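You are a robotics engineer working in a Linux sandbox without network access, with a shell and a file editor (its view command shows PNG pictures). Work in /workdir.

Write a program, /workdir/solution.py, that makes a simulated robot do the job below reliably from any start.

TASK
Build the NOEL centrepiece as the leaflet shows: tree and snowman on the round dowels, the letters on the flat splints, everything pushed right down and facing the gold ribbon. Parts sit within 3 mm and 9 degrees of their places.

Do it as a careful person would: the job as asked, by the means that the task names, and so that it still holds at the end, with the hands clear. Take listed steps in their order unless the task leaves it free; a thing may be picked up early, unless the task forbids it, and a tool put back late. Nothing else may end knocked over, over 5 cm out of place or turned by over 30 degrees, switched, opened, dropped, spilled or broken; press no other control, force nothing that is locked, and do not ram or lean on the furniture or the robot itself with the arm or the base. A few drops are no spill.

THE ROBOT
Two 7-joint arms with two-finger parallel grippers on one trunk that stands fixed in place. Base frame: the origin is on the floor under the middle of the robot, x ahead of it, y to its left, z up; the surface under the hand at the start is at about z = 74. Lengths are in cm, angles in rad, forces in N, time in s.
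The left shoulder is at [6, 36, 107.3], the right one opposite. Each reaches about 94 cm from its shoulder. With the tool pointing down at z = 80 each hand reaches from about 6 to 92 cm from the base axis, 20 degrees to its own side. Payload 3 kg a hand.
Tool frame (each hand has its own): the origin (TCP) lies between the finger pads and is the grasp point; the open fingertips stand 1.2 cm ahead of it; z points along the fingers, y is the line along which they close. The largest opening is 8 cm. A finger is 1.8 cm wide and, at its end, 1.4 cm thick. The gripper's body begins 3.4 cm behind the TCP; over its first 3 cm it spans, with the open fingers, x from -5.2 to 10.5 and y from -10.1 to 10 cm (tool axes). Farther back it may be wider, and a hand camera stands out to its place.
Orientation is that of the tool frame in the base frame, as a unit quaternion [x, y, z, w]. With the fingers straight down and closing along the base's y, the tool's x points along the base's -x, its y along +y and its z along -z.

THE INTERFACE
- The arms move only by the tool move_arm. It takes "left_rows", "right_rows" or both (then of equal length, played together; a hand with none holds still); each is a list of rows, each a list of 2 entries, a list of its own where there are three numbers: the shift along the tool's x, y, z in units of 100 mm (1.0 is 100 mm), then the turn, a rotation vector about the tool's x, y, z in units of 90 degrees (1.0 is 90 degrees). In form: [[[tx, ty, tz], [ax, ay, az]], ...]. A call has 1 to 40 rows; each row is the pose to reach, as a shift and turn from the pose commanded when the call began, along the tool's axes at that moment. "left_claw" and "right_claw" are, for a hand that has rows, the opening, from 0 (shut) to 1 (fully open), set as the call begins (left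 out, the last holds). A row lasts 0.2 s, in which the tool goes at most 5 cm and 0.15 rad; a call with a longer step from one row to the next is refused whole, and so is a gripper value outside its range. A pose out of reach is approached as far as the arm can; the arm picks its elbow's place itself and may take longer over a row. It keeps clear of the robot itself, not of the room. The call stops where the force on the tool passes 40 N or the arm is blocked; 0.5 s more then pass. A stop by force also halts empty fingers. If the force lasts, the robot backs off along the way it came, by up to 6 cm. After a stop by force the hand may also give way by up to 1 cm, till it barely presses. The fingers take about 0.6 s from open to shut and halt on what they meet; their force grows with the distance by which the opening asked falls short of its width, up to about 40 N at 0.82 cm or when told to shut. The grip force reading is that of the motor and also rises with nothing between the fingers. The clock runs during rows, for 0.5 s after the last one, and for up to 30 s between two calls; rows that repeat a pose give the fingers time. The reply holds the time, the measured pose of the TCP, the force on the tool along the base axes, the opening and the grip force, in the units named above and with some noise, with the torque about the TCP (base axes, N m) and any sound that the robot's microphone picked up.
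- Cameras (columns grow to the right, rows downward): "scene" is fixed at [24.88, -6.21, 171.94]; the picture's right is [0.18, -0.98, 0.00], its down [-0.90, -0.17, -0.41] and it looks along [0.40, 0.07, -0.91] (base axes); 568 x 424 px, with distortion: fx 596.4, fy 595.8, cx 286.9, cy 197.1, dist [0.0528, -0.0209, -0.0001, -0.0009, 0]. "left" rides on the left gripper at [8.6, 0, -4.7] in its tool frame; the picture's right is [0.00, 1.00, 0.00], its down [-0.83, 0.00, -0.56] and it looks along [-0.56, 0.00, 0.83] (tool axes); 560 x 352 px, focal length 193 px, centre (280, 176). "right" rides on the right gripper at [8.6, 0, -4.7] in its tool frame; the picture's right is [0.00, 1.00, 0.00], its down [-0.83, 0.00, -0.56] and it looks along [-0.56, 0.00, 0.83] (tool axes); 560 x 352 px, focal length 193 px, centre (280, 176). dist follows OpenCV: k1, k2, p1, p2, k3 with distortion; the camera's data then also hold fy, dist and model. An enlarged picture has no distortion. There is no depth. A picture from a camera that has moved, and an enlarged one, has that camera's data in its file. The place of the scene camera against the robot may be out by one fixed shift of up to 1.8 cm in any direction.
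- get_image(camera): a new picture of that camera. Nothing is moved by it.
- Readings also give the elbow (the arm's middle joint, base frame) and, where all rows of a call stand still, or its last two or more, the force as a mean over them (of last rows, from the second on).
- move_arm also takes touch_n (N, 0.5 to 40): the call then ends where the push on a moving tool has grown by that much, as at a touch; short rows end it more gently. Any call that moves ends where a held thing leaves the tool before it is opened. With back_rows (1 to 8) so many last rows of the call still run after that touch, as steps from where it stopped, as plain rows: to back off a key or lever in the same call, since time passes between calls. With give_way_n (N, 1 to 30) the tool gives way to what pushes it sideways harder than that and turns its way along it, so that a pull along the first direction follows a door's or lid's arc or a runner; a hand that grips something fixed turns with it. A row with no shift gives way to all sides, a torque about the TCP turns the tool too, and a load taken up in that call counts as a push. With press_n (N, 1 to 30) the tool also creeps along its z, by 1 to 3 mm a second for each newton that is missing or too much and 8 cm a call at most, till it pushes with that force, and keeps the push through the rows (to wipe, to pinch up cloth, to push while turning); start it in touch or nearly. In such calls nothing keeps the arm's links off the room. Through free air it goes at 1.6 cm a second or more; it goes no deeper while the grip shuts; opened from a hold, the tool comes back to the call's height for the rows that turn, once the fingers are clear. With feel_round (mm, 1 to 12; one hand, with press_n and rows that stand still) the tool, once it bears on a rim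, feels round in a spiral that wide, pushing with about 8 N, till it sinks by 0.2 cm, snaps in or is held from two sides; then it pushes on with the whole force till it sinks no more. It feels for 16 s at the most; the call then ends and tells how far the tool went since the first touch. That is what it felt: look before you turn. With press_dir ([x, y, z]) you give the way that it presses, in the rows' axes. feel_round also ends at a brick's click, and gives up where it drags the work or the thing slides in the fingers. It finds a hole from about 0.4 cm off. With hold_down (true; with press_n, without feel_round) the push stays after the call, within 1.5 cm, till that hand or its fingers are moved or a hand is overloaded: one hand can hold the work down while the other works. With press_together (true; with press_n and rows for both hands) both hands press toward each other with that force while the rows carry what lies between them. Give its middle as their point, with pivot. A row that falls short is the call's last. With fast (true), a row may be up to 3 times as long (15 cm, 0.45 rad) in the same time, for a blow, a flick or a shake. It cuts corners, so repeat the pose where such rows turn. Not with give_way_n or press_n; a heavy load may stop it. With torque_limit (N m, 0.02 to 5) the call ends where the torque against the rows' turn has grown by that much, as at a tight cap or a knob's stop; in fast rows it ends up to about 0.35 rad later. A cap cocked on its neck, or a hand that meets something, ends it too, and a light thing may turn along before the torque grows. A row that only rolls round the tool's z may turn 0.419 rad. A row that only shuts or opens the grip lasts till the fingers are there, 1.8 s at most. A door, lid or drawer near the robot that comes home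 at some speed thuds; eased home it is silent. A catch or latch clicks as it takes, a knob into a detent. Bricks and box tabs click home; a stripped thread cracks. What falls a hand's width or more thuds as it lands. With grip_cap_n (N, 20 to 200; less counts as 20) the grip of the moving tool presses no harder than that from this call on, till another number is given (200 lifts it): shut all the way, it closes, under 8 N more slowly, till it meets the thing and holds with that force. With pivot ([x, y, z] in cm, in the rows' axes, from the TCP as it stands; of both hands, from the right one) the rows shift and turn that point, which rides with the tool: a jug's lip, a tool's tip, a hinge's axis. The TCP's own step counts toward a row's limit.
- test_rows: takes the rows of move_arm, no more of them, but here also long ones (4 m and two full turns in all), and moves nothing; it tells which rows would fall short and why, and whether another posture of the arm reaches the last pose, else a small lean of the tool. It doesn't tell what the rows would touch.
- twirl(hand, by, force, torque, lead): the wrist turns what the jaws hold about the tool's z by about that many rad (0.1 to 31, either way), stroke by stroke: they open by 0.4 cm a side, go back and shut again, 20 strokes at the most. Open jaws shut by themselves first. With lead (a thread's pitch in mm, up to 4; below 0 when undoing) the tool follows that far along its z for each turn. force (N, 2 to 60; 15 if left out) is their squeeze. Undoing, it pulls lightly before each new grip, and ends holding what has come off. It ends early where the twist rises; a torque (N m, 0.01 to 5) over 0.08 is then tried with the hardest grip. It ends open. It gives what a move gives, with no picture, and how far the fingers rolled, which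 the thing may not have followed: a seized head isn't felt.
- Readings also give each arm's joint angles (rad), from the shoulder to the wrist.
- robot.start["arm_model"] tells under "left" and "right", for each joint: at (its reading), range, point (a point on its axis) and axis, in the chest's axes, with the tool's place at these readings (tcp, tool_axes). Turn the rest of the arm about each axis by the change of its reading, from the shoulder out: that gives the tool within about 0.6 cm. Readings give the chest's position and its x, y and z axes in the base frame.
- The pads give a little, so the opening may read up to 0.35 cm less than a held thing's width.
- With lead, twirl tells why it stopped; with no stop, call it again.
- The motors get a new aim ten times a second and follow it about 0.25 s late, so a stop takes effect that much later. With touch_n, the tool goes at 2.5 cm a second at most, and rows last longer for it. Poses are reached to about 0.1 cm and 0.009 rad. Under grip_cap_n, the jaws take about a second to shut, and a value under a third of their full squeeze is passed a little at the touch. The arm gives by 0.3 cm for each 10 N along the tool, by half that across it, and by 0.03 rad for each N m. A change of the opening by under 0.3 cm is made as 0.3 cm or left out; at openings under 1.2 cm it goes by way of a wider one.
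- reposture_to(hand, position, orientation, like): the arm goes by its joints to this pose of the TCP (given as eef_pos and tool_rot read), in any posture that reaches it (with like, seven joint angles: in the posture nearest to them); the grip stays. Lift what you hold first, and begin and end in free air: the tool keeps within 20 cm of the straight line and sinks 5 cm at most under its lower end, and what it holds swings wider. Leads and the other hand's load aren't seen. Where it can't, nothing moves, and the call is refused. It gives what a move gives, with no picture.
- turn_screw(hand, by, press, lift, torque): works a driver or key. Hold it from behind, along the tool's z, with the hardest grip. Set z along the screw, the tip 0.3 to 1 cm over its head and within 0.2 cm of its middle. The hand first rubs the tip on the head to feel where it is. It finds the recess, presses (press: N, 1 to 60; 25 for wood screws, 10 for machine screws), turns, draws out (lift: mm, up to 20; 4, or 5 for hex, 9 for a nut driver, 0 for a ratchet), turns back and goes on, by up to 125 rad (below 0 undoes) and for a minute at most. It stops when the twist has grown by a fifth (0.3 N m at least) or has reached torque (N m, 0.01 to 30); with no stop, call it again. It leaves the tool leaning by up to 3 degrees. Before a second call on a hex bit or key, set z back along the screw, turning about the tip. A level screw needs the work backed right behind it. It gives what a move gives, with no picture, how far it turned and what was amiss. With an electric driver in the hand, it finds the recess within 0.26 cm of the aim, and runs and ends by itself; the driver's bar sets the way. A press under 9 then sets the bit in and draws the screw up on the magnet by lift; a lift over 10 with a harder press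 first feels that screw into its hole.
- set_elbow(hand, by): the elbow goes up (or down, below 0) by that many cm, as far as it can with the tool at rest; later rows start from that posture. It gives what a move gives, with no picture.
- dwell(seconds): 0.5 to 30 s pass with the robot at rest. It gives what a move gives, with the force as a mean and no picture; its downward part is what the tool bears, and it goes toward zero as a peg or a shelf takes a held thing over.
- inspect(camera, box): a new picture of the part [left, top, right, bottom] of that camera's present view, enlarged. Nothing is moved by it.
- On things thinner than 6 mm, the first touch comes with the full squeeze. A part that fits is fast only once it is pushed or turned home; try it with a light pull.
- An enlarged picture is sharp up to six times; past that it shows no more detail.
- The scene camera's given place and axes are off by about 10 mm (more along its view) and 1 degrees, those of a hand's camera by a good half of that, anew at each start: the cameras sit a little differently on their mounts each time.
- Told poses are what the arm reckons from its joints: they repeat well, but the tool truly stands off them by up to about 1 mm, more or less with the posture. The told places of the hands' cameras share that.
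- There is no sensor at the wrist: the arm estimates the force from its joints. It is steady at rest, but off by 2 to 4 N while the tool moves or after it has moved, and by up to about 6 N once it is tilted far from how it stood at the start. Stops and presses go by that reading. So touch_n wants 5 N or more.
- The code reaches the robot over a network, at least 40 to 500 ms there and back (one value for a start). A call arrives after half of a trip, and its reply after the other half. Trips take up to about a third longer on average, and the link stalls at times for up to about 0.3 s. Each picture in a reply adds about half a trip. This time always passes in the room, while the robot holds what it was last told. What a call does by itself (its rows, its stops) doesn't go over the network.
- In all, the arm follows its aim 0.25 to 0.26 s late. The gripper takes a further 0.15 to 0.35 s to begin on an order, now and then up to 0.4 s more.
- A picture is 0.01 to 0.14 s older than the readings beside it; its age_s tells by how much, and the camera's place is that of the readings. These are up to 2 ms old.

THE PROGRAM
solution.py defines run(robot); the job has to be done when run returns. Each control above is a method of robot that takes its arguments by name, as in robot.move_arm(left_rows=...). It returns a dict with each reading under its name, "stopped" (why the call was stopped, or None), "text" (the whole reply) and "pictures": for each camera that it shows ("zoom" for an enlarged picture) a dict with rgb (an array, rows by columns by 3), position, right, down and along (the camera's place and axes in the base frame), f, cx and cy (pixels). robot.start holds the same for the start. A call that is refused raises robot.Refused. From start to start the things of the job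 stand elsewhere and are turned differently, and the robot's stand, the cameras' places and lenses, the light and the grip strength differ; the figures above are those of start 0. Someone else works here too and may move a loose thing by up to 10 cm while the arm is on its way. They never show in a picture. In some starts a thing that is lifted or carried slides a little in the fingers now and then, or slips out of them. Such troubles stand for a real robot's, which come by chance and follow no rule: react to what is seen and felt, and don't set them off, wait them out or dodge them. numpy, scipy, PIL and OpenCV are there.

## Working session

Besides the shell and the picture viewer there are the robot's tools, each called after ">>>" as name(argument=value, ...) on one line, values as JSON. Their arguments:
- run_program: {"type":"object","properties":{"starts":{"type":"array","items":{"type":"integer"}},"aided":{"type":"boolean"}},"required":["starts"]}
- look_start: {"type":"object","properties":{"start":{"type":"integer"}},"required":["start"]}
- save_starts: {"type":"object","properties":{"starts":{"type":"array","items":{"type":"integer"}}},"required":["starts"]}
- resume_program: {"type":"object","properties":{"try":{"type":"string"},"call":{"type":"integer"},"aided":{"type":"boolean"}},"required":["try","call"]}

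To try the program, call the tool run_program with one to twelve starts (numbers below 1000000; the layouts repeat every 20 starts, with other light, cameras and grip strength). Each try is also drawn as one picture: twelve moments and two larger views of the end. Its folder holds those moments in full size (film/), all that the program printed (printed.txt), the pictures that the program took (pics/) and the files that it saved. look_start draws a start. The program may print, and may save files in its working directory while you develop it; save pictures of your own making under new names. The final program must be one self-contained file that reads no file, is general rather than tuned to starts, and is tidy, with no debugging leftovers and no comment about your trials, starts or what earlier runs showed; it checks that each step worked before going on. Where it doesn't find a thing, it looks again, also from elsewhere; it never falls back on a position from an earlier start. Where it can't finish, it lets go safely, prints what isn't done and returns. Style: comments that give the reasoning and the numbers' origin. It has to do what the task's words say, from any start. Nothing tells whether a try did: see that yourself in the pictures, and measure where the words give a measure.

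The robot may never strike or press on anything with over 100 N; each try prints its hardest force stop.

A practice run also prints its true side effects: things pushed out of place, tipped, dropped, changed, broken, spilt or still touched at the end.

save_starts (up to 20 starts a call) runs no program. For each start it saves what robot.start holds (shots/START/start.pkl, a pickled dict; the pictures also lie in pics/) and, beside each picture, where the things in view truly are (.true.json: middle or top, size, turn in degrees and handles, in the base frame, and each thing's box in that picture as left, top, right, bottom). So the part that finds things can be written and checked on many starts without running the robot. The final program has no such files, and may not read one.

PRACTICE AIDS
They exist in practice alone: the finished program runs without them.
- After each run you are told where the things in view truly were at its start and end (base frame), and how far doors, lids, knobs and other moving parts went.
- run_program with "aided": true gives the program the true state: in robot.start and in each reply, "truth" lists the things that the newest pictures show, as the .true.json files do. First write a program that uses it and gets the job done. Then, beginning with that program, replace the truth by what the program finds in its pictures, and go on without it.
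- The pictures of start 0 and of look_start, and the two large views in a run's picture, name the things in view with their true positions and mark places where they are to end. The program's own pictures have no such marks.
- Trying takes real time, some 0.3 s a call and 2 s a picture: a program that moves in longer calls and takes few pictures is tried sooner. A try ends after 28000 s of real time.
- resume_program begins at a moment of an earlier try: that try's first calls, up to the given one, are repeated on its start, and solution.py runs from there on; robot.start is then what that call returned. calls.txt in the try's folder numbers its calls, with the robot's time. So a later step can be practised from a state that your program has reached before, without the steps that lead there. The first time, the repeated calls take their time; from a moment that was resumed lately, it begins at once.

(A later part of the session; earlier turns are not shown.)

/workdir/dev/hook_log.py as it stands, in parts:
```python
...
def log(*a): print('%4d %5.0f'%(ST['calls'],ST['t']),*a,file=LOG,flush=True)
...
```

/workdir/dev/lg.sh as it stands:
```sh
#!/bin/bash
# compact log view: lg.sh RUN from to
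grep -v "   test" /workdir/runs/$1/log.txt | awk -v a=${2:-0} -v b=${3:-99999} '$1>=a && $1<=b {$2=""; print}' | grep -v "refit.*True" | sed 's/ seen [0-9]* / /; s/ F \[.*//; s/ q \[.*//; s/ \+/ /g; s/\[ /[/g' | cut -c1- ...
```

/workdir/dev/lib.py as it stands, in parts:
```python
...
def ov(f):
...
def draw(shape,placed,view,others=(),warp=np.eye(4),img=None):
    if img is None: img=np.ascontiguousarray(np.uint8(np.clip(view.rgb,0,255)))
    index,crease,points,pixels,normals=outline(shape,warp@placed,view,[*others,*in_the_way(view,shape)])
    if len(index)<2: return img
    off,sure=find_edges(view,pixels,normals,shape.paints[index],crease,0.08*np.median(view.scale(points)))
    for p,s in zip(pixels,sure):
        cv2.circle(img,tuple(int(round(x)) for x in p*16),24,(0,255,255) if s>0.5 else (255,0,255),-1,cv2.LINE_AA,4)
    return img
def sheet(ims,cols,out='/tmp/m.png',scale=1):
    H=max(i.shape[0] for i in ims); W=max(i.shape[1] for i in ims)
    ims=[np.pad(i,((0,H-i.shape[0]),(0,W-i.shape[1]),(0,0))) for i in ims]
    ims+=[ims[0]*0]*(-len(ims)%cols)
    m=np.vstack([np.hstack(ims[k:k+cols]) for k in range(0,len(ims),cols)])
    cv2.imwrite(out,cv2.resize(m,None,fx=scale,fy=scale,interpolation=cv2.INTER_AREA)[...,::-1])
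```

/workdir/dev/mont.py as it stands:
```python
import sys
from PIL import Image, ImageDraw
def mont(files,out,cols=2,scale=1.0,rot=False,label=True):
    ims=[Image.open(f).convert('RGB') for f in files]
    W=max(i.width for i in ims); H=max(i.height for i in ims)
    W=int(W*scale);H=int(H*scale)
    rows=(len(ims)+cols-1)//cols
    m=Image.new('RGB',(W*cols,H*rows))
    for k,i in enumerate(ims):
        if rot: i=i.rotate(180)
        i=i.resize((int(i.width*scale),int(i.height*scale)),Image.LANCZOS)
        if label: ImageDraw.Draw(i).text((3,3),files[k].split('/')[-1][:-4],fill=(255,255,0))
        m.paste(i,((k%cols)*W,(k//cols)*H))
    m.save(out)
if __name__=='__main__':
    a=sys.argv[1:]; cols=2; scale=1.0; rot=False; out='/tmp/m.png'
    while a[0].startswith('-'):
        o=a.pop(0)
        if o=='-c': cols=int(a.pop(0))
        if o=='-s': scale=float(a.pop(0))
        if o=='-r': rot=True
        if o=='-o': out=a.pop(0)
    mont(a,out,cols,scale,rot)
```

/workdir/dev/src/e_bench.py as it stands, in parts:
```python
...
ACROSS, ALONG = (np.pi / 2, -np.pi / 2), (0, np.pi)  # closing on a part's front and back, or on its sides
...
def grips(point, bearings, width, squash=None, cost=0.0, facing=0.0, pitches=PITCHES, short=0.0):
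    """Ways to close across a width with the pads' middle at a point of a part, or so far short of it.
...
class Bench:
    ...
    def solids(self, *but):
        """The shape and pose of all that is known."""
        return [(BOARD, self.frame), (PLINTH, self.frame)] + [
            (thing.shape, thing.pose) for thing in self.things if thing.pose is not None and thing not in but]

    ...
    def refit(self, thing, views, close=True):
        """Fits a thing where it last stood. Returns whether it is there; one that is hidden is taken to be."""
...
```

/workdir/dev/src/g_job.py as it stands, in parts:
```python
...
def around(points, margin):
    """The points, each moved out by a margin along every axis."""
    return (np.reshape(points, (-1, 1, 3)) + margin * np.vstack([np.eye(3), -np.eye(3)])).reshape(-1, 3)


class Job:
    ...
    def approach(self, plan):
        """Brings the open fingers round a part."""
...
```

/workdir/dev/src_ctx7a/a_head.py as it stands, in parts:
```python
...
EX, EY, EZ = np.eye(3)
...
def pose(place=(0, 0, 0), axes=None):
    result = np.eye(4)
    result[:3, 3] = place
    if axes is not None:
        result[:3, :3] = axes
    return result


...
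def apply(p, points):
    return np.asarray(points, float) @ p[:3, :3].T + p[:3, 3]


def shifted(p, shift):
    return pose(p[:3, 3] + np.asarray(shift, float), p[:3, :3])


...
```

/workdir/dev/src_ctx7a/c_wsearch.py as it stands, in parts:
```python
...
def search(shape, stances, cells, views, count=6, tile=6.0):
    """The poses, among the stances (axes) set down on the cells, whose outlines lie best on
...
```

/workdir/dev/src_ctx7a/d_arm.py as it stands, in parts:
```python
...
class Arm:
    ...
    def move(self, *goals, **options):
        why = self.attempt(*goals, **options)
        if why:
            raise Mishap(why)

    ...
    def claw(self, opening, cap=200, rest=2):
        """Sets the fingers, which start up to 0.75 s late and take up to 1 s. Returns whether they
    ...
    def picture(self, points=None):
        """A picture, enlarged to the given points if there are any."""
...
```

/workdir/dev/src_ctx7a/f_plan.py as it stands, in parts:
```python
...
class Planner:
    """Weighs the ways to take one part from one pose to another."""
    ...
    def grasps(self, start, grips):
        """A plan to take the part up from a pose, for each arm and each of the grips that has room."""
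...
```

```bash
cd /workdir/dev; ls ../runs/039_start36/ov | tail -32 | head -14; python3 - <<'E'
from lib import *
d=ov(glob.glob('../runs/039_start36/ov/151_*.pkl')[0]); b=d['bench']
ims=[draw(d['part'].shape,d['X'],v,b.solids(d['part'],b.leaflet)[1:]) for v in d['views']]
sheet(ims,2)
print(d['T']["the splints' rack"].pose, d['X'])
E
```

```text
147_refit_L_splint.pkl
148_hand_L_splint.jpg
148_hand_L_splint.pkl
149_hand_L_splint.jpg
149_hand_L_splint.pkl
150_find.pkl
151_study_L_splint.jpg
151_study_L_splint.pkl
152_study_L_splint.jpg
152_study_L_splint.pkl
153_study_L_splint.jpg
153_study_L_splint.pkl
154_study_L_splint.jpg
154_study_L_splint.pkl
[[ 1.     0.001  0.    44.317]
 [-0.001  1.    -0.    22.884]
 [-0.     0.     1.    74.734]
 [ 0.     0.     0.     1.   ]] [[-1.     0.01   0.001 45.51 ]
 [ 0.001 -0.002  1.    24.884]
 [ 0.01   1.     0.002 75.218]
 [ 0.     0.     0.     1.   ]]
```

View /tmp/m.png

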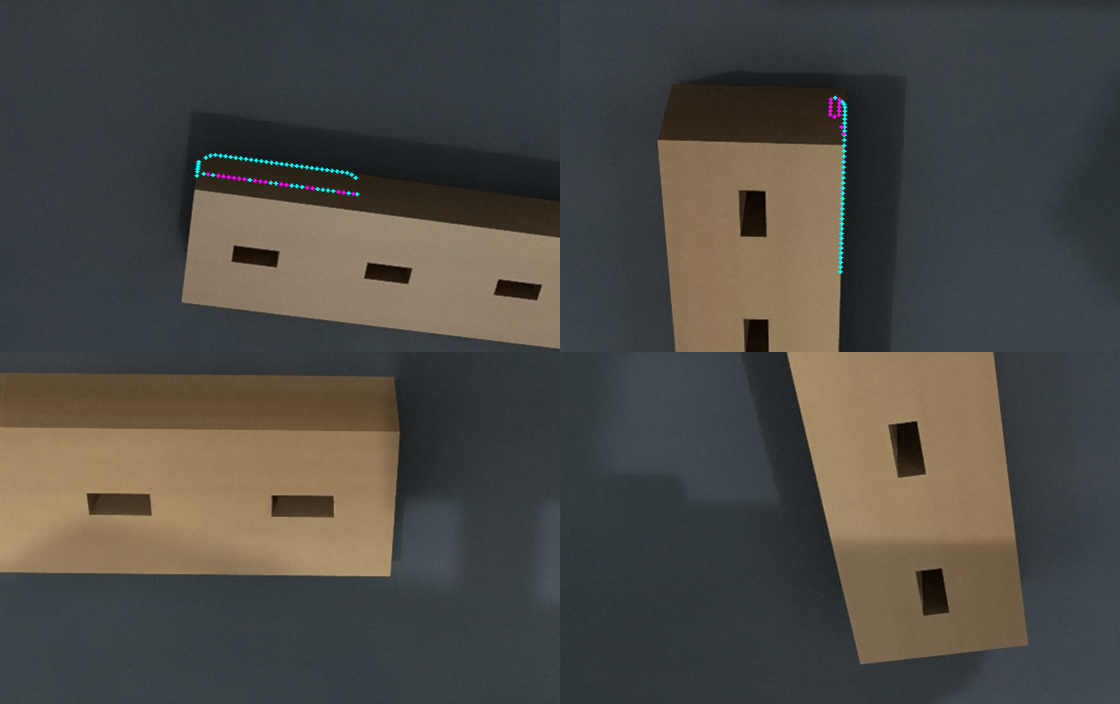

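```bash
cd /workdir/dev; ./lg.sh 039_start38 | sed -n '/BUILD 17/,$p' | head -24;  ./lg.sh 039_start40 | sed -n '/BUILD 14/,$p' | head -90
```

```text
1223 == BUILD 17 the E
1224 PICK the E right cost 0.85 w 2.0 open 3.4 at [0. 1.4 5.3] from [44.3 -41.3 77.9] yaw 53 to [42.2 -8.5 77.6] yaw 90 lean [0. -0.] rise 0.00
1236 close 1.75 False 1.85 2.0
1237 hand w 1.85 N 2.0 rel [-0.08 0.09 0.08] [0.3 0. -0.1] [193] sc 0.98 n 1 z 80.44
1248 close 1.78 True 1.7 2.4
1249 hand w 1.7 N 2.4 rel [0. 0.09 0.09] [0.3 0.1 -0.1] [195] sc 0.98 n 1 z 80.45
1252 hand w 1.7 N 1.9 rel [0.02 0.08 0.18] [0.4 -0.2 0.1] [196] sc 0.94 n 1 z 83.40
1261 sight [0.07 0.08 -0.15] [197] sc 0.85 d [0.01 0.01 -0.12] r [0.1 -0.3 0.1] n1
1265 hand w 1.78 N 0.0 n 0 z 94.82
1265 MISHAP in_hand it is not in the hand
1265 MISHAP insert it is not in the hand
1265 MISHAP step it is not in the hand
1297 find: missing [] found [('the E', [34.7, -13.7, 75.8], 90)] cpu 13
1337 find: missing [] found [('the E', [34.7, -13.7, 75.8], 90)] cpu 13
1337 study the E (array([34.7, -13.7, 75.8]), 'up', array([-0.99, -0.1 , 0.01]), 'yaw 6')
1351 planned in 10
1351 MISHAP next_step there is no room for a grip
1351 MISHAP step there is no room for a grip
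1365 study the E (array([34.7, -13.7, 75.8]), 'up', array([-0.99, -0.1 , 0. ]), 'yaw 6') [200] sc 0.94 d [0. -0.02 0. ] r [-0. -0.2 0. ] n1
1377 planned in 10
1377 MISHAP next_step there is no room for a grip
1377 MISHAP step there is no room for a grip
1391 study the E (array([34.8, -13.6, 75.8]), 'up', array([-0.99, -0.1 , 0. ]), 'yaw 6') [201] sc 0.93 d [0.04 0.02 0.01] r [-0. -0. 0.1] n1
1394 untwist right [-0.12 -0.63 -0.29 2.26 -0.17 1.5 -0.34]
900 == BUILD 14 the N
903 PICK the N right cost 3.13 w 2.0 open 3.4 at [0. 0. 5.3] from [60.4 -30.1 77.9] yaw -70 to [57.2 5.6 77.6] yaw 90 lean [-24. 0.] rise 0.00
915 close 1.75 True 1.7 2.2
916 hand w 1.7 N 2.2 rel [-0. 0.02 0.06] [0.1 0. 0. ] [139] sc 0.99 n 1 z 80.51
919 hand w 1.7 N 2.4 rel [-0.05 0.02 0.26] [0.1 -0.4 0. ] [140] sc 0.99 n 1 z 87.92
922 sight [0.2 0.08 -0.1 ] [141] sc 0.00 d [0. 0. 0.] r [0. 0. 0.] n1
923 play the arm fell short miss 5.49 0.412 trim [-0.06 -0.11 -0.07]
923 MISHAP insert the arm fell short
923 MISHAP step the arm fell short
925 PUT AWAY
931 hand w 1.94 N 8.5 rel [-0.09 0.02 0.51] [0. -0.7 0. ] [142] sc 0.96 n 1 z 87.96
933 STOP row 7 (right hand): the held thing left the tool [] [61.15, -31.94, 80.9] [-1.3, 1.3, 3.4]
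934 let go w 1.9 6.9
952 study the N (array([60.4, -30.2, 78. ]), 'up', array([0., 0., 1.]), 'yaw -160') [143] sc 0.96 d [0.03 -0.07 0.04] r [-0. -0. -0.2] n1
955 PICK the N right cost 3.13 w 2.0 open 3.4 at [0. 0. 5.3] from [60.4 -30.2 78. ] yaw -70 to [57.2 5.6 77.6] yaw 90 lean [-24. 0.] rise 0.00
962 STOP row 3 (right hand): the held thing left the tool [] [61.18, -31.81, 80.36] [-0.9, 1.1, 2.7]
967 close 1.75 True 1.73 3.1
968 hand w 1.73 N 3.1 rel [-0.01 0.02 -0.08] [0.1 0.2 -0. ] [146] sc 0.99 n 1 z 80.36
971 hand w 1.7 N 2.3 rel [-0.04 0.02 0.04] [0.1 -0.3 -0. ] [147] sc 1.00 n 1 z 83.52
974 sight [0.2 0.08 -0.1 ] [148] sc 0.00 d [0. 0. 0.] r [0. 0. 0.] n1
975 play the arm fell short miss 5.55 0.416 trim [-0.07 -0.09 -0.09]
975 MISHAP insert the arm fell short
975 MISHAP step the arm fell short
977 PUT AWAY
983 hand w 1.94 N 7.4 rel [-0.09 0.02 0.55] [0.1 -2.7 0. ] [149] sc 0.98 n 3 z 87.60
985 let go w 1.84 6.2
1003 study the N (array([60.6, -30.2, 78. ]), 'up', array([0., 0., 1.]), 'yaw -160') [150] sc 0.96 d [0.06 0.05 0.01] r [0.1 0. 0.2] n1
1006 PICK the N right cost 3.13 w 2.0 open 3.4 at [0. 0. 5.3] from [60.6 -30.2 78. ] yaw -70 to [57.2 5.6 77.6] yaw 90 lean [-24. 0.] rise 0.00
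1018 close 1.75 True 1.73 3.2
1019 hand w 1.73 N 3.2 rel [-0.01 0.02 0.06] [-0. -0. 0.] [153] sc 0.99 n 1 z 80.51
1022 hand w 1.7 N 2.1 rel [-0.04 0.02 0.21] [0. -0.3 -0. ] [154] sc 0.99 n 1 z 83.51
1025 sight [0.2 0.08 -0.1 ] [155] sc 0.00 d [0. 0. 0.] r [0. 0. 0.] n1
1026 play the arm fell short miss 5.49 0.398 trim [-0.07 -0.1 -0.05]
1026 MISHAP insert the arm fell short
1026 MISHAP step the arm fell short
1028 PUT AWAY
1032 STOP row 7 (right hand): the held thing left the tool [] [48.23, -44.15, 107.15] [-0.5, 1.4, 1.8]
1033 STOP ['heard: thud'] [61.29, -31.82, 88.69] [-2.5, 2.4, 0.9]
1037 hand w 1.7 N 0.1 n 0 z 83.41
1037 MISHAP in_hand it is not in the hand
1037 MISHAP set_down it is not in the hand
1037 MISHAP put_away it is not in the hand
1066 find: missing [] found [('the N', [53.9, -48.6, 75.0], 90)] cpu 15
1080 study the N (array([53.9, -48.6, 75. ]), 'up', array([-0.93, 0.36, -0. ]), 'yaw 159') [157] sc 0.97 d [-0.03 -0.01 -0.04] r [-0.1 0. -0. ] n1
1083 PICK the N right cost 0.70 w 5.1 open 6.5 at [-0.3 -1.8 1.5] from [53.9 -48.6 75. ] yaw -21 to [56.1 -51.4 75. ] yaw -21 lean [-0. 0.] rise 0.00
1095 close 4.25 True 4.28 1.4
1096 hand w 4.28 N 1.4 rel [0.17 0.25 0.04] [0.1 -0.1 -0.2] [160] sc 0.98 n 1 z 75.61
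1099 hand w 4.28 N 1.3 rel [0.17 0.25 0.05] [0.1 -0.1 -0.2] [161] sc 0.97 n 1 z 78.57
1100 hand w 4.28 N 1.3 rel [0.17 0.25 0.05] [0.1 -0.1 -0.2] [162] sc 0.96 n 1 z 78.57
1104 hand w 4.28 N 1.8 rel [0.18 0.25 0.04] [0. -0.1 -0.2] [163] sc 0.97 n 1 z 105.16
1104 PRESENT the N left cost 2.44 w 2.0 open 3.2 at [0. 0. 5.8] from [53.9 -48.6 75. ] yaw -90 to [57.2 5.6 77.6] yaw -90 lean [-58. 0.] rise 0.00 giver z [0.26 0.61 -0.75] taker z
1107 STOP row 4 (right hand): the held thing left the tool [] [51.93, 2.15, 107.59] [1.2, -1.3, -1.7]
1112 close 1.75 False 1.8 3.7
1113 STOP row 1 (left hand): the held thing left the tool [] [48.13, -0.08, 105.16] [-1.1, 0.4, 0.1]
1115 withdraw right [(1.73, 2.3, array([1.1, -1.6, -1.6])), (5.68, 0.0, array([-0.9, 0.4, -0.1]))]
1117 STOP row 3 (left hand): the held thing left the tool [] [44.59, -8.15, 115.27] [0.2, 1.9, 0.0]
1118 STOP row 3 (left hand): the held thing left the tool [] [43.29, -10.97, 118.64] [0.2, 1.4, 0.1]
1121 STOP row 6 (left hand): the held thing left the tool [] [42.49, -17.4, 119.1] [-0.9, 1.6, 0.3]
1125 hand w 1.87 N 5.8 rel [0. -0.01 0.35] [-0. -3.5 0.1] [164] sc 0.95 n 1 z 121.97
1134 sight [0.15 -0.08 -0.06] [165] sc 0.94 d [-0.05 -0.16 0.03] r [0.1 -0.3 -0.6] n1
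1136 hand w 1.87 N 5.7 rel [0.16 -0.02 0.61] [-0.1 -2.3 0.2] [166] sc 0.97 n 1 z 88.86
1138 hand w 1.87 N 5.5 rel [0.2 -0.02 0.64] [-0.1 -2.2 0.2] [167] sc 0.97 n 1 z 86.32
1139 STOP row 2 (left hand): the held thing left the tool [] [57.35, 6.1, 85.6] [0.8, -1.9, -0.7]
1142 hand w 1.8 N 3.7 rel [-0.28 -0.02 0.64] [-0. -4.3 0.3] [168] sc 0.91 n 3 z 84.76
1142 sink 0.55 False foot [0.02 -0.49 0.55]
1152 sight [0.15 -0.09 -0.05] [169] sc 0.93 d [0.01 -0.01 0.01] r [0.1 -0.2 -0.2] n1
1154 hand w 1.8 N 3.6 rel [-0.15 -0.02 0.96] [0. -1.7 0.3] [170] sc 0.90 n 1 z 88.83
1156 hand w 1.8 N 3.2 rel [-0.14 -0.02 1.04] [0. 1.1 0.3] [171] sc 0.95 n 1 z 86.23
1158 STOP row 6 (left hand): the held thing left the tool [] [57.34, 6.82, 85.04] [0.3, -1.9, 0.4]
1159 STOP row 6 (left hand): the held thing left the tool [] [57.33, 6.84, 84.6] [1.3, -1.5, -2.2]
1161 hand w 1.84 N 4.0 rel [-0.36 -0.06 0.04] [0. 9.3 0.3] [172] sc 0.87 n 48 z 84.51
1161 sink 0.55 False foot [-0.08 1.62 0.77]
1167 STOP row 4 (left hand): the held thing left the tool [] [57.31, 3.69, 97.16] [1.5, -2.0, -1.9]
1172 sight [0.14 -0.07 -0.04] [173] sc 0.96 d [-0. 0.02 0.01] r [0.1 -0.2 -0.4] n1
1174 hand w 1.73 N 1.5 rel [-0.24 -0.04 1.08] [0.1 7.9 0.6] [174] sc 0.90 n 46 z 88.27
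1176 hand w 1.73 N 1.8 rel [-0.22 -0.05 1.06] [0.1 7.7 0.6] [175] sc 0.91 n 1 z 86.07
1177 MISHAP insert it has slid too far in the fingers
1177 MISHAP step it has slid too far in the fingers
1178 PUT AWAY
1184 hand w 1.73 N 1.8 rel [-0.66 -0.02 1.57] [-0. 12.2 0.3] [176] sc 0.98 n 13 z 83.93
1186 let go w 1.73 1.4
1208 untwist left [-0.11 -0.63 -0.29 2.26 -0.17 1.5 -0.34]
1232 find: missing [] found [('the N', [63.0, 19.7, 77.4], 90)] cpu 7
1232 study the N (array([63. , 19.7, 77.4]), 'up', array([0.01, 1. , -0. ]), 'yaw -1')
1235 PICK the N left cost 0.47 w 2.0 open 3.4 at [0. -4. 1.6] from [63. 19.7 77.4] yaw -91 to [63. 16.6 75.6] yaw -91 lean [-0. -0.] rise 0.00
1257 close 1.75 False 1.9 4.2
1258 hand w 1.9 N 4.2 rel [-0.22 -0.03 0.11] [-0.2 -0.1 0.2] [180] sc 0.94 n 1 z 79.83
1264 STOP row 2 (left hand): the held thing left the tool [] [62.94, 17.93, 79.9] [0.2, -1.5, -0.1]
1276 close 1.78 False 1.9 4.4
1277 hand w 1.9 N 4.4 rel [-0.57 -0.02 0.11] [-0. -0.2 0.2] [182] sc 0.97 n 1 z 79.84
```

```bash
cd /workdir/dev; cat > stat_grip.py <<'E'
import re,sys,glob
pat=sys.argv[1]
for f in sorted(sum((glob.glob(f'/workdir/runs/{r}_*/log.txt') for r in sys.argv[2:]),[])):
    cur=None
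    for l in open(f):
        m=re.search(r'PICK (.*?) (left|right) cost (\S+) w (\S+) .*? at (\[.*?\]).* lean (\[.*?\])',l)
        if m:
            if cur: print(cur)
            cur=f"{f.split('start')[1].split('/')[0]:>3} {m[1][4:]} {m[2][0]} w{m[4]} {m[5]} {m[6]}".replace('  ',' ').replace('. ',' ') if re.search(pat,m[1]) else None; continue
        if not cur: continue
        m=re.search(r'close (\S+) (\S+)',l)
        if m: cur+=f' C{m[1]}{m[2][0]}'
        m=re.search(r'hand w (\S+) N (\S+)( rel \[(.*?)\])?',l)
        if m: cur+=f' {m[1]}/{float(m[2]):.0f}'+(':%d'%round(100*float(m[4].split()[2])) if m[4] else '')
        if 'left the tool' in l and 'STOP' in l: cur+=' !'
        m=re.search(r'sink (\S+) (\S+) foot (\[.*\])',l)
        if m: cur+=' '+m[2][0]
        m=re.search(r'MISHAP (insert|pick) (.*)',l)
        if m: cur+=' !!'+m[2][:20]
        if 'BUILD' in l: print(cur); cur=None
    if cur: print(cur)
E
python3 stat_grip.py 'the [NOEL]$' 037 039 | cut -c1-210
```

```text
 28 N r w2.0 [0 0 5.3] [-24  0.] C1.75F 1.98/8:3 C1.78F 2.0/6:4 C1.78F 2.0/6:4 C1.78F 2.0/6:4 C1.78F 2.0/5:4 2.0/6:5 2.0/6:5 2.0/6:5 2.0/6:5 T 2.0/7:5 T
 28 L r w1.6 [0 1.4 5.2] [ -0 -12.] C1.38F 1.45/3:-1 ! C1.38T 1.43/2:4 1.4/2:6 1.45/3:18 1.43/2:20 1.4/2:-21 F ! 1.43/2:-19 1.4/2:-20 1.4/2:-59 F 1.43/3:-61 1.43/3:-60 !!it has slid too far  1.43/2:-59 1.4/2:-5
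 28 L r w1.6 [0 1.4 5.2] [ -0 -12.] ! C1.38T 1.35/3:2 1.35/2:4 1.35/3:13 1.38/3:16 1.32/2:-14 F 1.32/2:-22 1.32/2:-22 1.32/2:-53 F 1.32/2:-54 1.32/2:-54 !!it has slid too far  1.32/2:-54 1.32/2:-52
 28 L r w1.6 [0 1.4 5.2] [ -0 -12.] C1.38T 1.43/3:4 1.45/3:6 1.4/2:13 1.43/2:13 1.4/2:1 T 1.43/2:-69 F ! 1.43/2:-67 1.43/2:-67 !!it has slid too far  1.43/3:-67 1.43/2:-61
 28 L r w1.6 [0 1.4 5.2] [ -0 -12.] ! C1.38F 1.45/4:8 ! C1.38F 1.48/3:10 C1.38T 1.43/2:10 1.48/3:11 1.45/3:13 1.5/4:17 1.48/3:19 T 1.48/3:2 T
 28 O r w2.0 [ 0 -0.8 5.3] [12 -0.] ! C1.75F 1.9/7:3 C1.78F 2.0/9:7 C1.78F 1.95/7:10 C1.78F 2.0/8:0 C1.78F 1.93/7:2 1.95/8:4 2.0/10:6 2.0/9:5 2.0/8:4 T 2.0/8:4 T
 28 E r w2.0 [0 0 5.3] [-12  0.] ! C1.75T 1.77/4:2 1.75/3:16 1.73/2:45 1.73/2:57 1.7/2:58 T 1.73/2:61 T
 32 N r w5.1 [ 0 -1.8 5 ] [ -0 -12.] ! C4.00T 3.86/3:4 3.86/3:5 3.86/3:5 3.86/3:5 3.86/3:-3 T 4.79/1:-68 F !!the N's splint is no 4.79/1:-67 4.77/1:-68
 33 N r w5.1 [ 0 -1.8 5 ] [ -0 -12.] C4.00F 4.07/2:-8 C4.16F 4.22/2:-2 C4.33T 4.37/1:1 ! 4.33/2:2 4.37/2:2 4.37/1:1 4.33/1:-20 T 4.33/2:-98 F 4.37/2:-97 4.37/2:-97 4.37/1:-121 T 4.37/2:-201 F 4.37/2:-201 4.37/2
 33 L r w1.6 [0 1.4 5.2] [ -0 -12.] C1.38F 1.44/2:4 ! C1.38F 1.44/2:0 C1.38T 1.41/3:4 1.41/3:5 ! 1.41/2:11 1.41/3:12 ! ! 1.41/2:-5 T 1.48/5:4 T
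 33 O r w2.0 [0 0 5.3] [12 -0.] C1.75T 1.78/2:3 1.78/2:8 ! 1.78/1:20 1.81/4:21 1.81/4:18 T ! 1.78/1:18 T
 33 E r w2.0 [0 0 5.3] [ 0 -0.] ! C1.75T 1.59/3:-6 1.59/3:-1 1.59/2:6
 33 E r w2.0 [0 0 5.3] [-12  0.] C1.75T 1.63/3:3 1.63/2:9 1.63/3:22 1.63/3:33 1.66/3:50 T 1.66/4:34 T
 31 N r w2.0 [ 0 -3.6 5.3] [ 0 -0.] ! C1.75T 1.76/1:15 1.76/1:14 1.84/3:17
 31 N r w2.0 [0 0 5.3] [-24 -0.] ! C1.75T 1.75/2:4 1.78/3:13 1.96/8:39 1.96/9:45 1.93/8:47 T 1.93/7:49 T
 31 L r w1.6 [0 1.4 5.2] [ 0 -12.] ! C1.38T 1.39/2:2 1.39/1:2 1.4/2:6 1.42/2:7 1.48/4:-2 T 1.48/4:-17 T
 31 O r w2.0 [0 0.8 5.3] [12 0.] C1.75T 1.78/3:7 ! 1.78/3:17 1.94/7:30 1.96/8:33 1.96/8:46 T 1.93/6:43 T
 31 E r w2.0 [0 0 5.3] [-12 -0.] C1.75T 1.78/3:5 1.76/2:7 1.76/2:20 1.82/3:25 1.76/1:-26 F 1.78/2:-11 1.76/2:-5 1.76/2:-48 F 1.76/1:-38 1.8/3:-35 1.76/2:-88 F 1.78/2:-74 1.78/3:-80 1.78/2:-137 F 1.76/2:-111 1.7
 31 E r w2.0 [0 0 5.3] [-12 -0.] C1.75T 1.73/2:-1 1.75/2:4 1.73/2:20 1.73/2:24 1.73/2:11 T 1.69/2:9 T
 34 N r w2.0 [0 0 5.3] [-24 -0.] C1.75F 1.89/2:4 C1.78F 1.89/2:6 C1.78F 1.89/3:7 C1.78T 1.78/2:4 1.78/3:14 2.0/6:41 2.0/6:44 2.0/6:44 T 2.0/7:44 T
 34 L r w1.6 [0 1.4 5.2] [ 0 -12.] C1.38F 1.48/2:0 C1.38F 1.44/2:3 C1.38F 1.48/2:-2 C1.38F 1.44/2:-1 C1.38F 1.44/2:3 1.44/1:4 1.44/1:12 1.44/2:14 1.48/3:9 T 1.48/2:-3 T
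 34 O r w2.0 [0 0.8 5.8] [ 0 -0.] C1.75F 2.0/7:0 C1.78F 2.0/6:0 C1.78F 2.0/6:0 C1.78F 2.0/6:0 C1.78F 2.0/6:0 2.0/6:1 2.0/6:4 2.0/6:16 2.0/6:0 T 2.0/6:0 T
 34 E r w2.0 [0 0 5.3] [ 0 -0.] C1.75T 1.78/2:-1 1.78/2:10 1.85/5:16
 34 E r w2.0 [0 1.4 5.3] [ 0 -0.] C1.75F 1.85/2:8 C1.78T 1.81/2:9 1.85/2:13 2.0/5:30 2.0/5:12 2.0/5:28 T 1.85/2:-8 T
 35 N r w2.0 [0 0 5.3] [-24 -0.] C1.75F 1.84/3:-1 C1.78F 1.89/2:0 C1.78F 1.89/2:2 C1.78F 1.89/2:3 C1.78F 1.89/2:5 1.89/3:12 2.0/5:38 2.0/4:39 2.0/4:39 T 2.0/4:40 T
 35 L r w2.0 [0 1.4 5.3] [ 0 -0.] C1.75T 1.7/2:0 1.7/2:8 1.67/2:9
 35 L r w1.6 [0 1.4 5.2] [ 0 -12.] C1.38F 1.46/2:2 C1.38F 1.46/2:-2 C1.38F 1.46/2:4 C1.38F 1.46/2:-1 C1.38T 1.43/1:2 1.43/2:1 1.43/1:6 1.46/2:7 1.43/1:-35 F !!the L's splint is no
 37 N r w2.0 [0 0 5.3] [ 0 -0.] C1.75T 1.76/3:0 1.76/1:5 1.76/2:12
 37 N r w2.0 [0 0 5.3] [-24 -0.] ! C1.75T 1.76/2:2 1.76/2:9 ! 1.76/2:39 ! 1.87/9:59 ! 1.83/3:121 T ! 1.95/8:51 T
 37 L r w1.6 [0 1.4 5.2] [ 0 -12.] C1.38T 1.4/2:5 1.44/2:6 1.4/1:13 1.44/2:14 1.4/2:-7 T 1.48/4:-43 F !!the L's splint is no 1.48/4:-65
 38 N r w2.0 [0 0 5.3] [-24  0.] C1.75F 1.81/2:8 C1.78F 1.85/2:14 C1.78T 1.81/3:12 1.85/3:25 2.0/7:44 2.0/6:45 2.0/7:45 T 2.0/7:45 T
 38 L r w1.6 [0 1.4 5.2] [ -0 -12.] C1.38F 1.48/2:7 C1.38F 1.44/2:10 C1.38T 1.41/2:9 1.44/2:11 1.44/2:15 1.41/2:15 1.48/3:5 T 1.48/4:13 T
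 38 O r w2.0 [0 0 5.3] [12 -0.] C1.75F 1.81/2:5 C1.78T 1.81/2:5 1.81/2:14 ! 1.85/3:32 1.89/4:31 1.89/4:0 T 1.89/3:29 T
 38 E r w2.0 [0 1.4 5.3] [ 0 -0.] C1.75F 1.85/2:8 C1.78T 1.7/2:9 1.7/2:18 1.78/0 !!it is not in the han
 39 O r w2.0 [0 0 5.3] [ 8 -8.] C1.75F 1.8/2:0 C1.75T 1.7/2:1 1.7/3:7 1.67/2:23
 40 N r w2.0 [0 0 5.3] [-24  0.] C1.75T 1.7/2:6 1.7/2:26 !!the arm fell short 1.94/8:51 !
 40 N r w2.0 [0 0 5.3] [-24  0.] ! C1.75T 1.73/3:-8 1.7/2:4 !!the arm fell short 1.94/7:55
 40 N r w2.0 [0 0 5.3] [-24  0.] C1.75T 1.73/3:6 1.7/2:21 !!the arm fell short ! 1.7/0
 40 N r w5.1 [-0.3 -1.8 1.5] [-0 0.] C4.25T 4.28/1:4 4.28/1:5 4.28/1:5 4.28/2:4 ! C1.75F ! ! ! ! 1.87/6:35 1.87/6:61 1.87/6:64 ! 1.8/4:64 F 1.8/4:96 1.8/3:104 ! ! 1.84/4:4 F ! 1.73/2:108 1.73/2:106 !!it has sli
 40 N l w2.0 [ 0 -4  1.6] [-0 -0.] C1.75F 1.9/4:11 ! C1.78F 1.9/4:11 C1.78F 1.84/4:14 ! C1.78T 1.8/4:23 ! ! 1.84/4:24 1.84/4:24 ! 1.77/0
```

```bash
cd /workdir/dev; cat build.sh; cat > hook_exp.py <<'E'
# ---- dev hook: how letters give in grips at several heights
def build(self):
    b=self.bench
    for part,us in zip(b.parts[14:],((0,3.6),(-1.4,),(0,0.8),(0,-1.4))):
        for u in us:
            G=[g for g in grips((0,-u,5.3),ACROSS,2.0,0.25,pitches=(0,))]
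            P=Planner(b,self.arms,part).grasps(part.pose,G)
            if not P: log('no room',part.name,u); continue
            plan=P[0]; arm=plan.arm
            try:
                self.approach(plan)
                for dz in (0,0.5,0.8,1.1,1.4):
                    b.refit(part,[arm.picture(around(apply(part.pose,part.shape.corners),0.8))])
                    arm.move(shifted(part.pose@plan.grip.tool,EZ*dz),step=0.5)
                    out=[]
                    for o in (1.75,0):
                        arm.claw(o,cap=200 if o else 20,rest=3); out.append((arm.width,arm.squeeze))
                    log('EXP',part.name,u,5.3+dz,out); print(part.name,u,5.3+dz,out)
                    arm.claw(3.4)
                arm.move(shifted(arm.aim,EZ*6))
            except Exception as e: log('fail',repr(e)); arm.claw(3.4); arm.move(shifted(arm.aim,EZ*6))
    return False
Job.build=build
E
./build.sh hook_log.py hook_exp.py
```

```text
#!/bin/bash
# build.sh [hook.py ...]: concatenates the sources (and dev hooks) into solution.py
cd /workdir/dev
python3 - "$@" <<'PY'
import sys,glob
parts=[open(f).read().strip('\n') for f in sorted(glob.glob('src/*.py'))+sys.argv[1:]]
open('/workdir/solution.py','w').write('\n\n\n'.join(parts)+'\n')
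PY
python3 -m py_compile /workdir/solution.py
```

>>> run_program(starts=[4,28])

```text
start 4: the program ran to its end; ended at 694 s after 554 calls; force stops 0; side effects: none; picture: runs/040_start4/film.png
truly, at the start (base frame, cm): round bamboo dowel middle [59.1, 18.9, 80.4], turned -90.0 degrees; round bamboo dowel middle [59.1, 15.0, 80.4], turned -90.0 degrees; flat bamboo splint middle [39.3, 21.8, 76.5], turned -90.0 degrees; flat bamboo splint middle [39.3, 19.2, 76.5], turned -90.0 degrees; largest green tree tier middle [50.8, 9.0, 75.9], turned -90.0 degrees; large green tree tier middle [34.9, 27.8, 75.9], turned 79.0 degrees; small green tree tier middle [33.3, -0.6, 75.7], turned -169.0 degrees; smallest green tree tier middle [42.8, 8.8, 75.9], turned -90.0 degrees; gold tree star middle [62.3, 13.7, 77.1], turned 97.0 degrees; snowman body middle [68.3, -35.5, 76.2], turned -165.0 degrees; snowman head middle [54.7, -34.7, 76.6], turned -124.0 degrees; black snowman hat middle [60.2, -46.2, 75.9], turned 101.0 degrees; red letter n middle [49.2, -43.6, 78.0], turned 164.0 degrees; red letter o middle [43.5, -29.1, 78.0], turned -63.0 degrees; red letter e middle [35.9, -46.1, 78.0], turned 28.0 degrees; red letter l middle [50.8, -27.9, 78.0], turned 93.0 degrees
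truly, at the end (base frame, cm): round bamboo dowel middle [59.1, 18.9, 80.4], turned -90.0 degrees; round bamboo dowel middle [59.1, 15.0, 80.4], turned -90.0 degrees; largest green tree tier middle [50.8, 9.0, 75.9], turned -90.0 degrees; large green tree tier middle [34.9, 27.8, 75.9], turned 79.0 degrees; small green tree tier middle [33.3, -0.6, 75.7], turned -169.0 degrees; smallest green tree tier middle [42.8, 8.8, 75.9], turned -90.0 degrees; gold tree star middle [62.3, 13.7, 77.1], turned 97.0 degrees; snowman body middle [68.3, -35.5, 76.2], turned -165.0 degrees; snowman head middle [54.7, -34.7, 76.6], turned -124.0 degrees; black snowman hat middle [60.2, -46.2, 75.9], turned 101.0 degrees; red letter n middle [49.2, -44.0, 78.0], turned 165.0 degrees; red letter o middle [42.9, -29.2, 78.0], turned -62.0 degrees; red letter e middle [35.9, -45.9, 78.0], turned 29.0 degrees; red letter l middle [50.8, -27.8, 78.0], turned 92.0 degrees
the N 0 5.3 [(1.73, 2.7), (1.01, 16.9)]
the N 0 5.8 [(1.98, 9.1), (0.97, 23.0)]
the N 0 6.1 [(1.76, 2.5), (1.01, 15.3)]
the N 0 6.4 [(1.73, 0.1), (1.01, 18.0)]
the N 0 6.699999999999999 [(1.84, 2.9), (0.97, 18.0)]
the N 3.6 5.3 [(1.73, 1.8), (1.01, 15.7)]
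the N 3.6 5.8 [(1.87, 3.3), (1.01, 16.0)]
the N 3.6 6.1 [(1.76, 0.3), (1.01, 15.8)]
the N 3.6 6.4 [(1.76, 1.0), (1.01, 15.9)]
the N 3.6 6.699999999999999 [(1.69, 1.3), (0.97, 15.5)]
the L -1.4 5.3 [(1.69, 2.4), (1.01, 16.7)]
the L -1.4 5.8 [(1.84, 2.9), (0.97, 17.4)]
the L -1.4 6.1 [(1.73, 2.4), (0.97, 16.6)]
the L -1.4 6.4 [(1.73, 2.1), (0.97, 16.0)]
the L -1.4 6.699999999999999 [(1.76, 1.5), (0.86, 22.9)]
the O 0 5.3 [(1.84, 2.1), (1.04, 15.7)]
the O 0 5.8 [(1.91, 5.5), (1.01, 16.9)]
the O 0 6.1 [(1.84, 2.5), (1.01, 17.7)]
the O 0 6.4 [(1.73, 3.6), (1.01, 17.3)]
the O 0 6.699999999999999 [(1.69, 2.4), (0.97, 16.9)]
the O 0.8 5.3 [(1.76, 4.0), (1.01, 17.1)]
the O 0.8 5.8 [(1.94, 7.2), (0.97, 21.7)]
the O 0.8 6.1 [(1.87, 5.3), (1.04, 15.4)]
the O 0.8 6.4 [(1.76, 4.0), (1.01, 16.3)]
the O 0.8 6.699999999999999 [(1.8, 1.8), (0.9, 23.2)]
the E 0 5.3 [(1.8, 1.7), (1.04, 15.8)]
the E 0 5.8 [(1.76, 0.1), (1.01, 15.9)]
the E 0 6.1 [(1.8, 2.1), (1.01, 15.9)]
the E 0 6.4 [(1.76, 1.9), (1.01, 16.5)]
the E 0 6.699999999999999 [(1.76, 0.4), (0.94, 17.3)]
Not done: the tree's dowel, the snowman's dowel, the largest tier, the large tier, the small tier, the smallest tier, the star, the body, the head, the hat, the O's splint, the N's splint, the E's splint, the L's splint, the N, the L, the O, the E

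start 28: the program ran to its end; ended at 800 s after 617 calls; force stops 0; side effects: none; picture: runs/040_start28/film.png
truly, at the start (base frame, cm): round bamboo dowel middle [64.1, 33.9, 80.4], turned -90.0 degrees; round bamboo dowel middle [64.1, 30.0, 80.4], turned -90.0 degrees; flat bamboo splint middle [44.3, 36.8, 76.5], turned -90.0 degrees; flat bamboo splint middle [44.3, 29.0, 76.5], turned -90.0 degrees; largest green tree tier middle [55.8, 24.0, 75.9], turned -90.0 degrees; large green tree tier middle [37.6, 37.6, 75.6], turned -125.0 degrees; small green tree tier middle [50.5, 37.4, 75.9], turned -5.0 degrees; smallest green tree tier middle [48.7, 28.5, 75.9], turned -139.0 degrees; gold tree star middle [63.8, 0.1, 77.1], turned -12.0 degrees; snowman body middle [62.9, -11.2, 77.1], turned -11.0 degrees; snowman head middle [68.8, -24.8, 76.6], turned 114.0 degrees; black snowman hat middle [47.2, -30.6, 75.9], turned 18.0 degrees; red letter n middle [61.0, -30.3, 78.0], turned 162.0 degrees; red letter o middle [46.3, -15.4, 78.0], turned -90.0 degrees; red letter e middle [53.4, -28.4, 78.0], turned 179.0 degrees; red letter l middle [54.6, -13.5, 78.0], turned 141.0 degrees
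truly, at the end (base frame, cm): round bamboo dowel middle [64.1, 33.9, 80.4], turned -90.0 degrees; round bamboo dowel middle [64.1, 30.0, 80.4], turned -90.0 degrees; flat bamboo splint middle [44.3, 36.8, 76.5], turned -90.0 degrees; flat bamboo splint middle [44.3, 29.0, 76.5], turned -90.0 degrees; largest green tree tier middle [55.8, 24.0, 75.9], turned -90.0 degrees; large green tree tier middle [37.6, 37.6, 75.6], turned -125.0 degrees; small green tree tier middle [50.5, 37.4, 75.9], turned -5.0 degrees; smallest green tree tier middle [48.7, 28.5, 75.9], turned -139.0 degrees; gold tree star middle [63.8, 0.1, 77.1], turned -12.0 degrees; snowman body middle [62.9, -11.2, 77.1], turned -11.0 degrees; snowman head middle [68.8, -24.8, 76.6], turned 114.0 degrees; black snowman hat middle [47.2, -30.6, 75.9], turned 18.0 degrees; red letter n middle [61.1, -30.4, 78.0], turned 163.0 degrees; red letter o middle [46.0, -15.4, 78.0], turned -90.0 degrees; red letter e middle [53.2, -28.5, 78.0], turned 179.0 degrees; red letter l middle [54.5, -13.6, 78.0], turned 141.0 degrees
the N 0 5.3 [(1.9, 4.6), (1.0, 18.3)]
the N 0 5.8 [(1.77, 3.3), (0.97, 18.5)]
the N 0 6.1 [(1.7, 2.8), (0.97, 18.5)]
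the N 0 6.4 [(1.7, 1.2), (0.95, 17.2)]
the N 0 6.699999999999999 [(1.77, 0.8), (0.93, 17.8)]
the N 3.6 5.3 [(1.8, 2.2), (0.97, 18.5)]
the N 3.6 5.8 [(1.62, 2.0), (0.95, 18.6)]
the N 3.6 6.1 [(1.82, 1.9), (0.95, 18.2)]
the N 3.6 6.4 [(1.77, 0.6), (0.9, 19.3)]
the N 3.6 6.699999999999999 [(1.75, 0.8), (0.93, 18.9)]
the L -1.4 5.3 [(1.77, 1.6), (0.97, 18.2)]
the L -1.4 5.8 [(1.65, 1.5), (1.0, 15.7)]
the L -1.4 6.1 [(1.7, 1.0), (0.95, 18.8)]
the L -1.4 6.4 [(1.8, 1.2), (0.93, 18.3)]
the L -1.4 6.699999999999999 [(1.75, 1.1), (0.9, 19.1)]
the O 0 5.3 [(1.93, 6.1), (1.0, 18.0)]
the O 0 5.8 [(1.77, 4.6), (0.97, 18.2)]
the O 0 6.1 [(1.75, 3.4), (0.97, 18.1)]
the O 0 6.4 [(1.65, 2.2), (0.95, 18.0)]
the O 0 6.699999999999999 [(1.82, 2.9), (0.93, 19.2)]
the O 0.8 5.3 [(1.95, 7.1), (1.0, 17.5)]
the O 0.8 5.8 [(1.85, 4.4), (1.0, 17.6)]
the O 0.8 6.1 [(1.8, 4.0), (1.0, 18.2)]
the O 0.8 6.4 [(1.7, 2.3), (0.95, 18.3)]
the O 0.8 6.699999999999999 [(1.82, 2.0), (0.95, 18.6)]
the E 0 5.3 [(1.85, 2.6), (0.97, 18.6)]
the E 0 5.8 [(1.68, 1.1), (0.97, 16.0)]
the E 0 6.1 [(1.7, 1.7), (0.95, 17.7)]
the E 0 6.4 [(1.8, 0.8), (0.9, 18.9)]
the E 0 6.699999999999999 [(1.75, 0.9), (0.93, 17.6)]
the E -1.4 5.3 [(1.95, 6.6), (1.0, 18.4)]
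the E -1.4 5.8 [(1.77, 4.7), (0.97, 18.1)]
the E -1.4 6.1 [(1.73, 2.5), (0.97, 18.4)]
the E -1.4 6.4 [(1.8, 1.4), (0.95, 19.5)]
the E -1.4 6.699999999999999 [(1.77, 1.6), (0.93, 18.2)]
Not done: the tree's dowel, the snowman's dowel, the largest tier, the large tier, the small tier, the smallest tier, the star, the body, the head, the hat, the O's splint, the N's splint, the E's splint, the L's splint, the N, the L, the O, the E
```

```bash
cd /workdir/dev; cat evalsq.py; ./lg.sh 039_start31 | sed -n '/BUILD 17/,$p' | head -62 | grep -v refit
```

```text
from lib import *
def scan(f,shape=None):
    d=ov(f); b=d['bench']; part=d['part']; v=d['views']; o=dict(d['o']); best=[]
    if shape: part.shape=shape; KIT[part.name].shape=shape
    else: v[0].load=Load(part,None,v[0].load.pose)
    for s in np.arange(.82,1.03,.01):
        o['squash']=(s,1e-4); X,sc,seen=b.fit(part,d['X'],v,**o); best.append((round(sc,3),s,(inverse(v[0].tool)@X)[:3,3]))
    best.sort(key=lambda e:-e[0]); return v[0].opening,best[0]
if __name__=='__main__':
  L2=letter_shape([bar(-2.2, -0.7, 0, 6.2), bar(-0.7, 2.2, 0, 1.5)])
  for r,ns in (('039_start35',(189,197,200,201,202)),('039_start37',(215,218,219,220,221,223)),('039_start31',(155,158,159,160,161)),('039_start34',(196,204,207,208,209,210)),('039_start38',(171,174,175,176))):
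    for n in ns:
        f=glob.glob(f'/workdir/runs/{r}/ov/{n}_hand*.pkl')[0]
        print(r[-2:],n,*scan(f),'| stem 1.5:',scan(f,L2)[1])
1058 == BUILD 17 the E
1059 PICK the E right cost 0.99 w 2.0 open 3.4 at [0. 0. 5.3] from [45.6 -29.1 78. ] yaw 82 to [42.2 -3.5 77.6] yaw 90 lean [-12. -0.] rise 0.00
1071 close 1.75 True 1.78 3.0
1072 hand w 1.78 N 3.0 rel [-0. 0.07 0.05] [0.2 -0.3 -0. ] [175] sc 0.99 n 1 z 80.50
1075 hand w 1.76 N 1.7 rel [-0.01 0.06 0.07] [0.2 -0.3 -0. ] [176] sc 0.99 n 1 z 83.46
1084 sight [-0.03 0.03 0.07] [177] sc 0.81 d [-0.1 0.01 0.03] r [0.1 -0.2 -0.1] n1
1086 hand w 1.76 N 1.9 rel [-0.03 0.06 0.2 ] [0.2 -0.5 0. ] [178] sc 0.98 n 1 z 94.86
1088 hand w 1.82 N 2.6 rel [-0.02 0.07 0.25] [0.1 -0.6 -0.1] [179] sc 0.93 n 1 z 85.81
1091 hand w 1.76 N 1.2 rel [0.02 0.07 -0.26] [0.3 -0.1 -0. ] [180] sc 0.93 n 3 z 84.10
1091 sink 0.55 False foot [0.12 0.02 0.53]
1101 sight [-0.05 -0.03 0.07] [181] sc 0.77 d [-0. -0.06 0. ] r [-0.2 -0.6 0.4] n1
1103 hand w 1.78 N 1.7 rel [0.01 0.06 -0.11] [0.2 -0.3 0. ] [182] sc 0.96 n 1 z 94.92
1105 hand w 1.76 N 2.0 rel [0.03 0.07 -0.05] [0.1 -0.5 -0. ] [183] sc 0.97 n 1 z 85.50
1108 hand w 1.76 N 1.7 rel [0.11 0.07 -0.48] [0.3 -1.8 0. ] [184] sc 0.94 n 3 z 83.81
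1108 sink 0.55 False foot [-0.01 0.06 0.48]
1118 sight [-0.03 -0.05 0.04] [185] sc 0.82 d [0.01 -0.01 -0.03] r [0.1 0.2 0.2] n1
1120 hand w 1.76 N 1.2 rel [0.16 0.07 -0.38] [0.2 -1.2 -0. ] [186] sc 0.98 n 1 z 94.35
1122 hand w 1.8 N 2.8 rel [0.16 0.07 -0.35] [0.2 -1.3 -0. ] [187] sc 0.94 n 1 z 85.13
1125 hand w 1.76 N 1.9 rel [0.1 0.07 -0.88] [0.2 0.7 0.1] [188] sc 0.98 n 3 z 83.44
1125 sink 0.55 False foot [-0.04 0.06 0.53]
1135 sight [-0.04 0.01 0.04] [189] sc 0.82 d [-0.01 0.06 -0. ] r [-0.1 0.1 0.1] n1
1137 hand w 1.78 N 1.8 rel [0.09 0.07 -0.74] [0.3 0.8 0. ] [190] sc 0.96 n 1 z 93.93
1139 hand w 1.78 N 2.7 rel [0.23 0.06 -0.8 ] [0.2 -0. -0. ] [191] sc 0.89 n 1 z 84.83
1142 hand w 1.78 N 1.7 rel [0.29 0.05 -1.37] [0.1 0. 0.5] [192] sc 0.94 n 3 z 82.95
1142 sink 0.55 False foot [-0.1 0.01 0.55]
1152 sight [-0.04 -0.03 0.09] [193] sc 0.80 d [-0.01 -0.05 0.05] r [-0.1 0.1 -0.1] n1
1154 hand w 1.76 N 1.9 rel [0.2 0.07 -1.11] [0.2 0.4 -0. ] [194] sc 0.97 n 1 z 93.46
1156 hand w 1.78 N 2.0 rel [0.18 0.07 -1.05] [0.2 0.4 0. ] [195] sc 0.95 n 3 z 84.46
1157 MISHAP insert it has slid too far in the fingers
1157 MISHAP step it has slid too far in the fingers
1159 PUT AWAY
1163 hand w 1.76 N 1.3 rel [0.18 0.07 -0.93] [0.2 0.3 -0. ] [196] sc 0.99 n 1 z 80.81
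1165 let go w 1.78 2.0
1181 study the E (array([45.7, -29.1, 78. ]), 'up', array([0., -0., 1.]), 'yaw -8') [197] sc 0.94 d [0.1 0. -0.01] r [-0. 0.1 -0.1] n1
1182 PICK the E right cost 0.99 w 2.0 open 3.4 at [0. 0. 5.3] from [45.7 -29.1 78. ] yaw 82 to [42.2 -3.5 77.6] yaw 90 lean [-12. -0.] rise 0.00
1194 close 1.75 True 1.73 2.0
1195 hand w 1.73 N 2.0 rel [0.03 0.07 -0.01] [0.2 0.2 -0.1] [200] sc 0.99 n 1 z 80.45
1198 hand w 1.75 N 2.2 rel [0.03 0.07 0.04] [0.2 0.2 -0. ] [201] sc 0.99 n 1 z 83.41
1207 sight [-0.02 0. 0.03] [202] sc 0.78 d [0.03 0.04 -0.06] r [0.1 0.1 -0.2] n1
1209 hand w 1.73 N 1.7 rel [-0. 0.07 0.2 ] [0.2 -0.2 -0. ] [203] sc 0.98 n 1 z 94.85
1211 hand w 1.73 N 2.3 rel [0. 0.07 0.24] [0.2 -0.2 -0.1] [204] sc 0.93 n 1 z 85.72
1214 hand w 1.73 N 2.3 rel [0.27 0.06 0.11] [0.2 1.3 -0. ] [205] sc 0.87 n 48 z 84.00
1214 sink 0.55 True foot [0.02 -0.29 0.16]
1217 hand w 1.69 N 1.5 rel [0.13 0.07 0.09] [0.1 0.9 -0.1] [206] sc 0.91 n 3 z 83.32
1217 sink 0.8 True foot [0.01 -0.16 0.15]
1217 let go w 1.69 1.5
1230 examine the E (array([0.08, -0.11, 0.03]), 'yaw 0.1 tilt 0.1') [207] sc 0.99 seen 99
1239 examine the largest tier (array([0.03, -0.06, 0.11]), 'yaw -60.8 tilt 0.1') [208] sc 0.94 seen 43
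1248 examine the large tier (array([0.03, -0.07, 0.12]), 'yaw -4.7 tilt 0.2') [209] sc 0.87 seen 39
1257 examine the small tier (array([0.02, -0.07, 0.11]), 'yaw 107.9 tilt 0.1') [210] sc 0.86 seen 33
1266 examine the smallest tier (array([0.03, -0.07, 0.11]), 'yaw -14.2 tilt 0.3') [211] sc 0.80 seen 20
1275 examine the star (array([0.02, -0.05, 0.09]), 'yaw 1.9 tilt 0.1') [212] sc 0.76 seen 70
1296 examine the body (array([0.01, -0.06, 0.1 ]), 'yaw 0.1 tilt 0.7') [213] sc 0.83 seen 111
1317 examine the head (array([0.02, -0.07, 0.1 ]), 'yaw 0.0 tilt 0.4') [214] sc 0.88 seen 98
1326 examine the hat (array([0.05, -0.02, 0.03]), 'yaw 31.6 tilt 0.5') [215] sc 0.92 seen 67
1335 examine the N (array([0.01, -0.01, 0.03]), 'yaw -0.2 tilt 0.1') [216] sc 0.98 seen 114
1344 examine the L (array([0.07, -0.07, 0.02]), 'yaw 0.1 tilt 0.2') [217] sc 0.98 seen 81
1353 examine the O (array([0.06, -0.04, 0.04]), 'yaw -179.6 tilt 0.1') [218] sc 0.97 seen 95
1362 examine the E (array([0.08, -0.1 , 0.03]), 'yaw 0.0 tilt 0.1') [219] sc 0.98 seen 102
1364 END cpu 115 real 1506 MB 300 {'move_arm': (539, 800), 'get_image': (22, 17), 'test_rows': (247, 60), 'inspect': (405, 239), 'dwell': (150, 110), 'reposture_to': (1, 3)}
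```

```bash
cd /workdir/runs/039_start31/ov; python3 /workdir/dev/mont.py -c 2 -s 0.7 177_*.jpg 202_*.jpg 179_*.jpg 180_*.jpg 204_*.jpg 205_*.jpg
```

```text
(no output)
```

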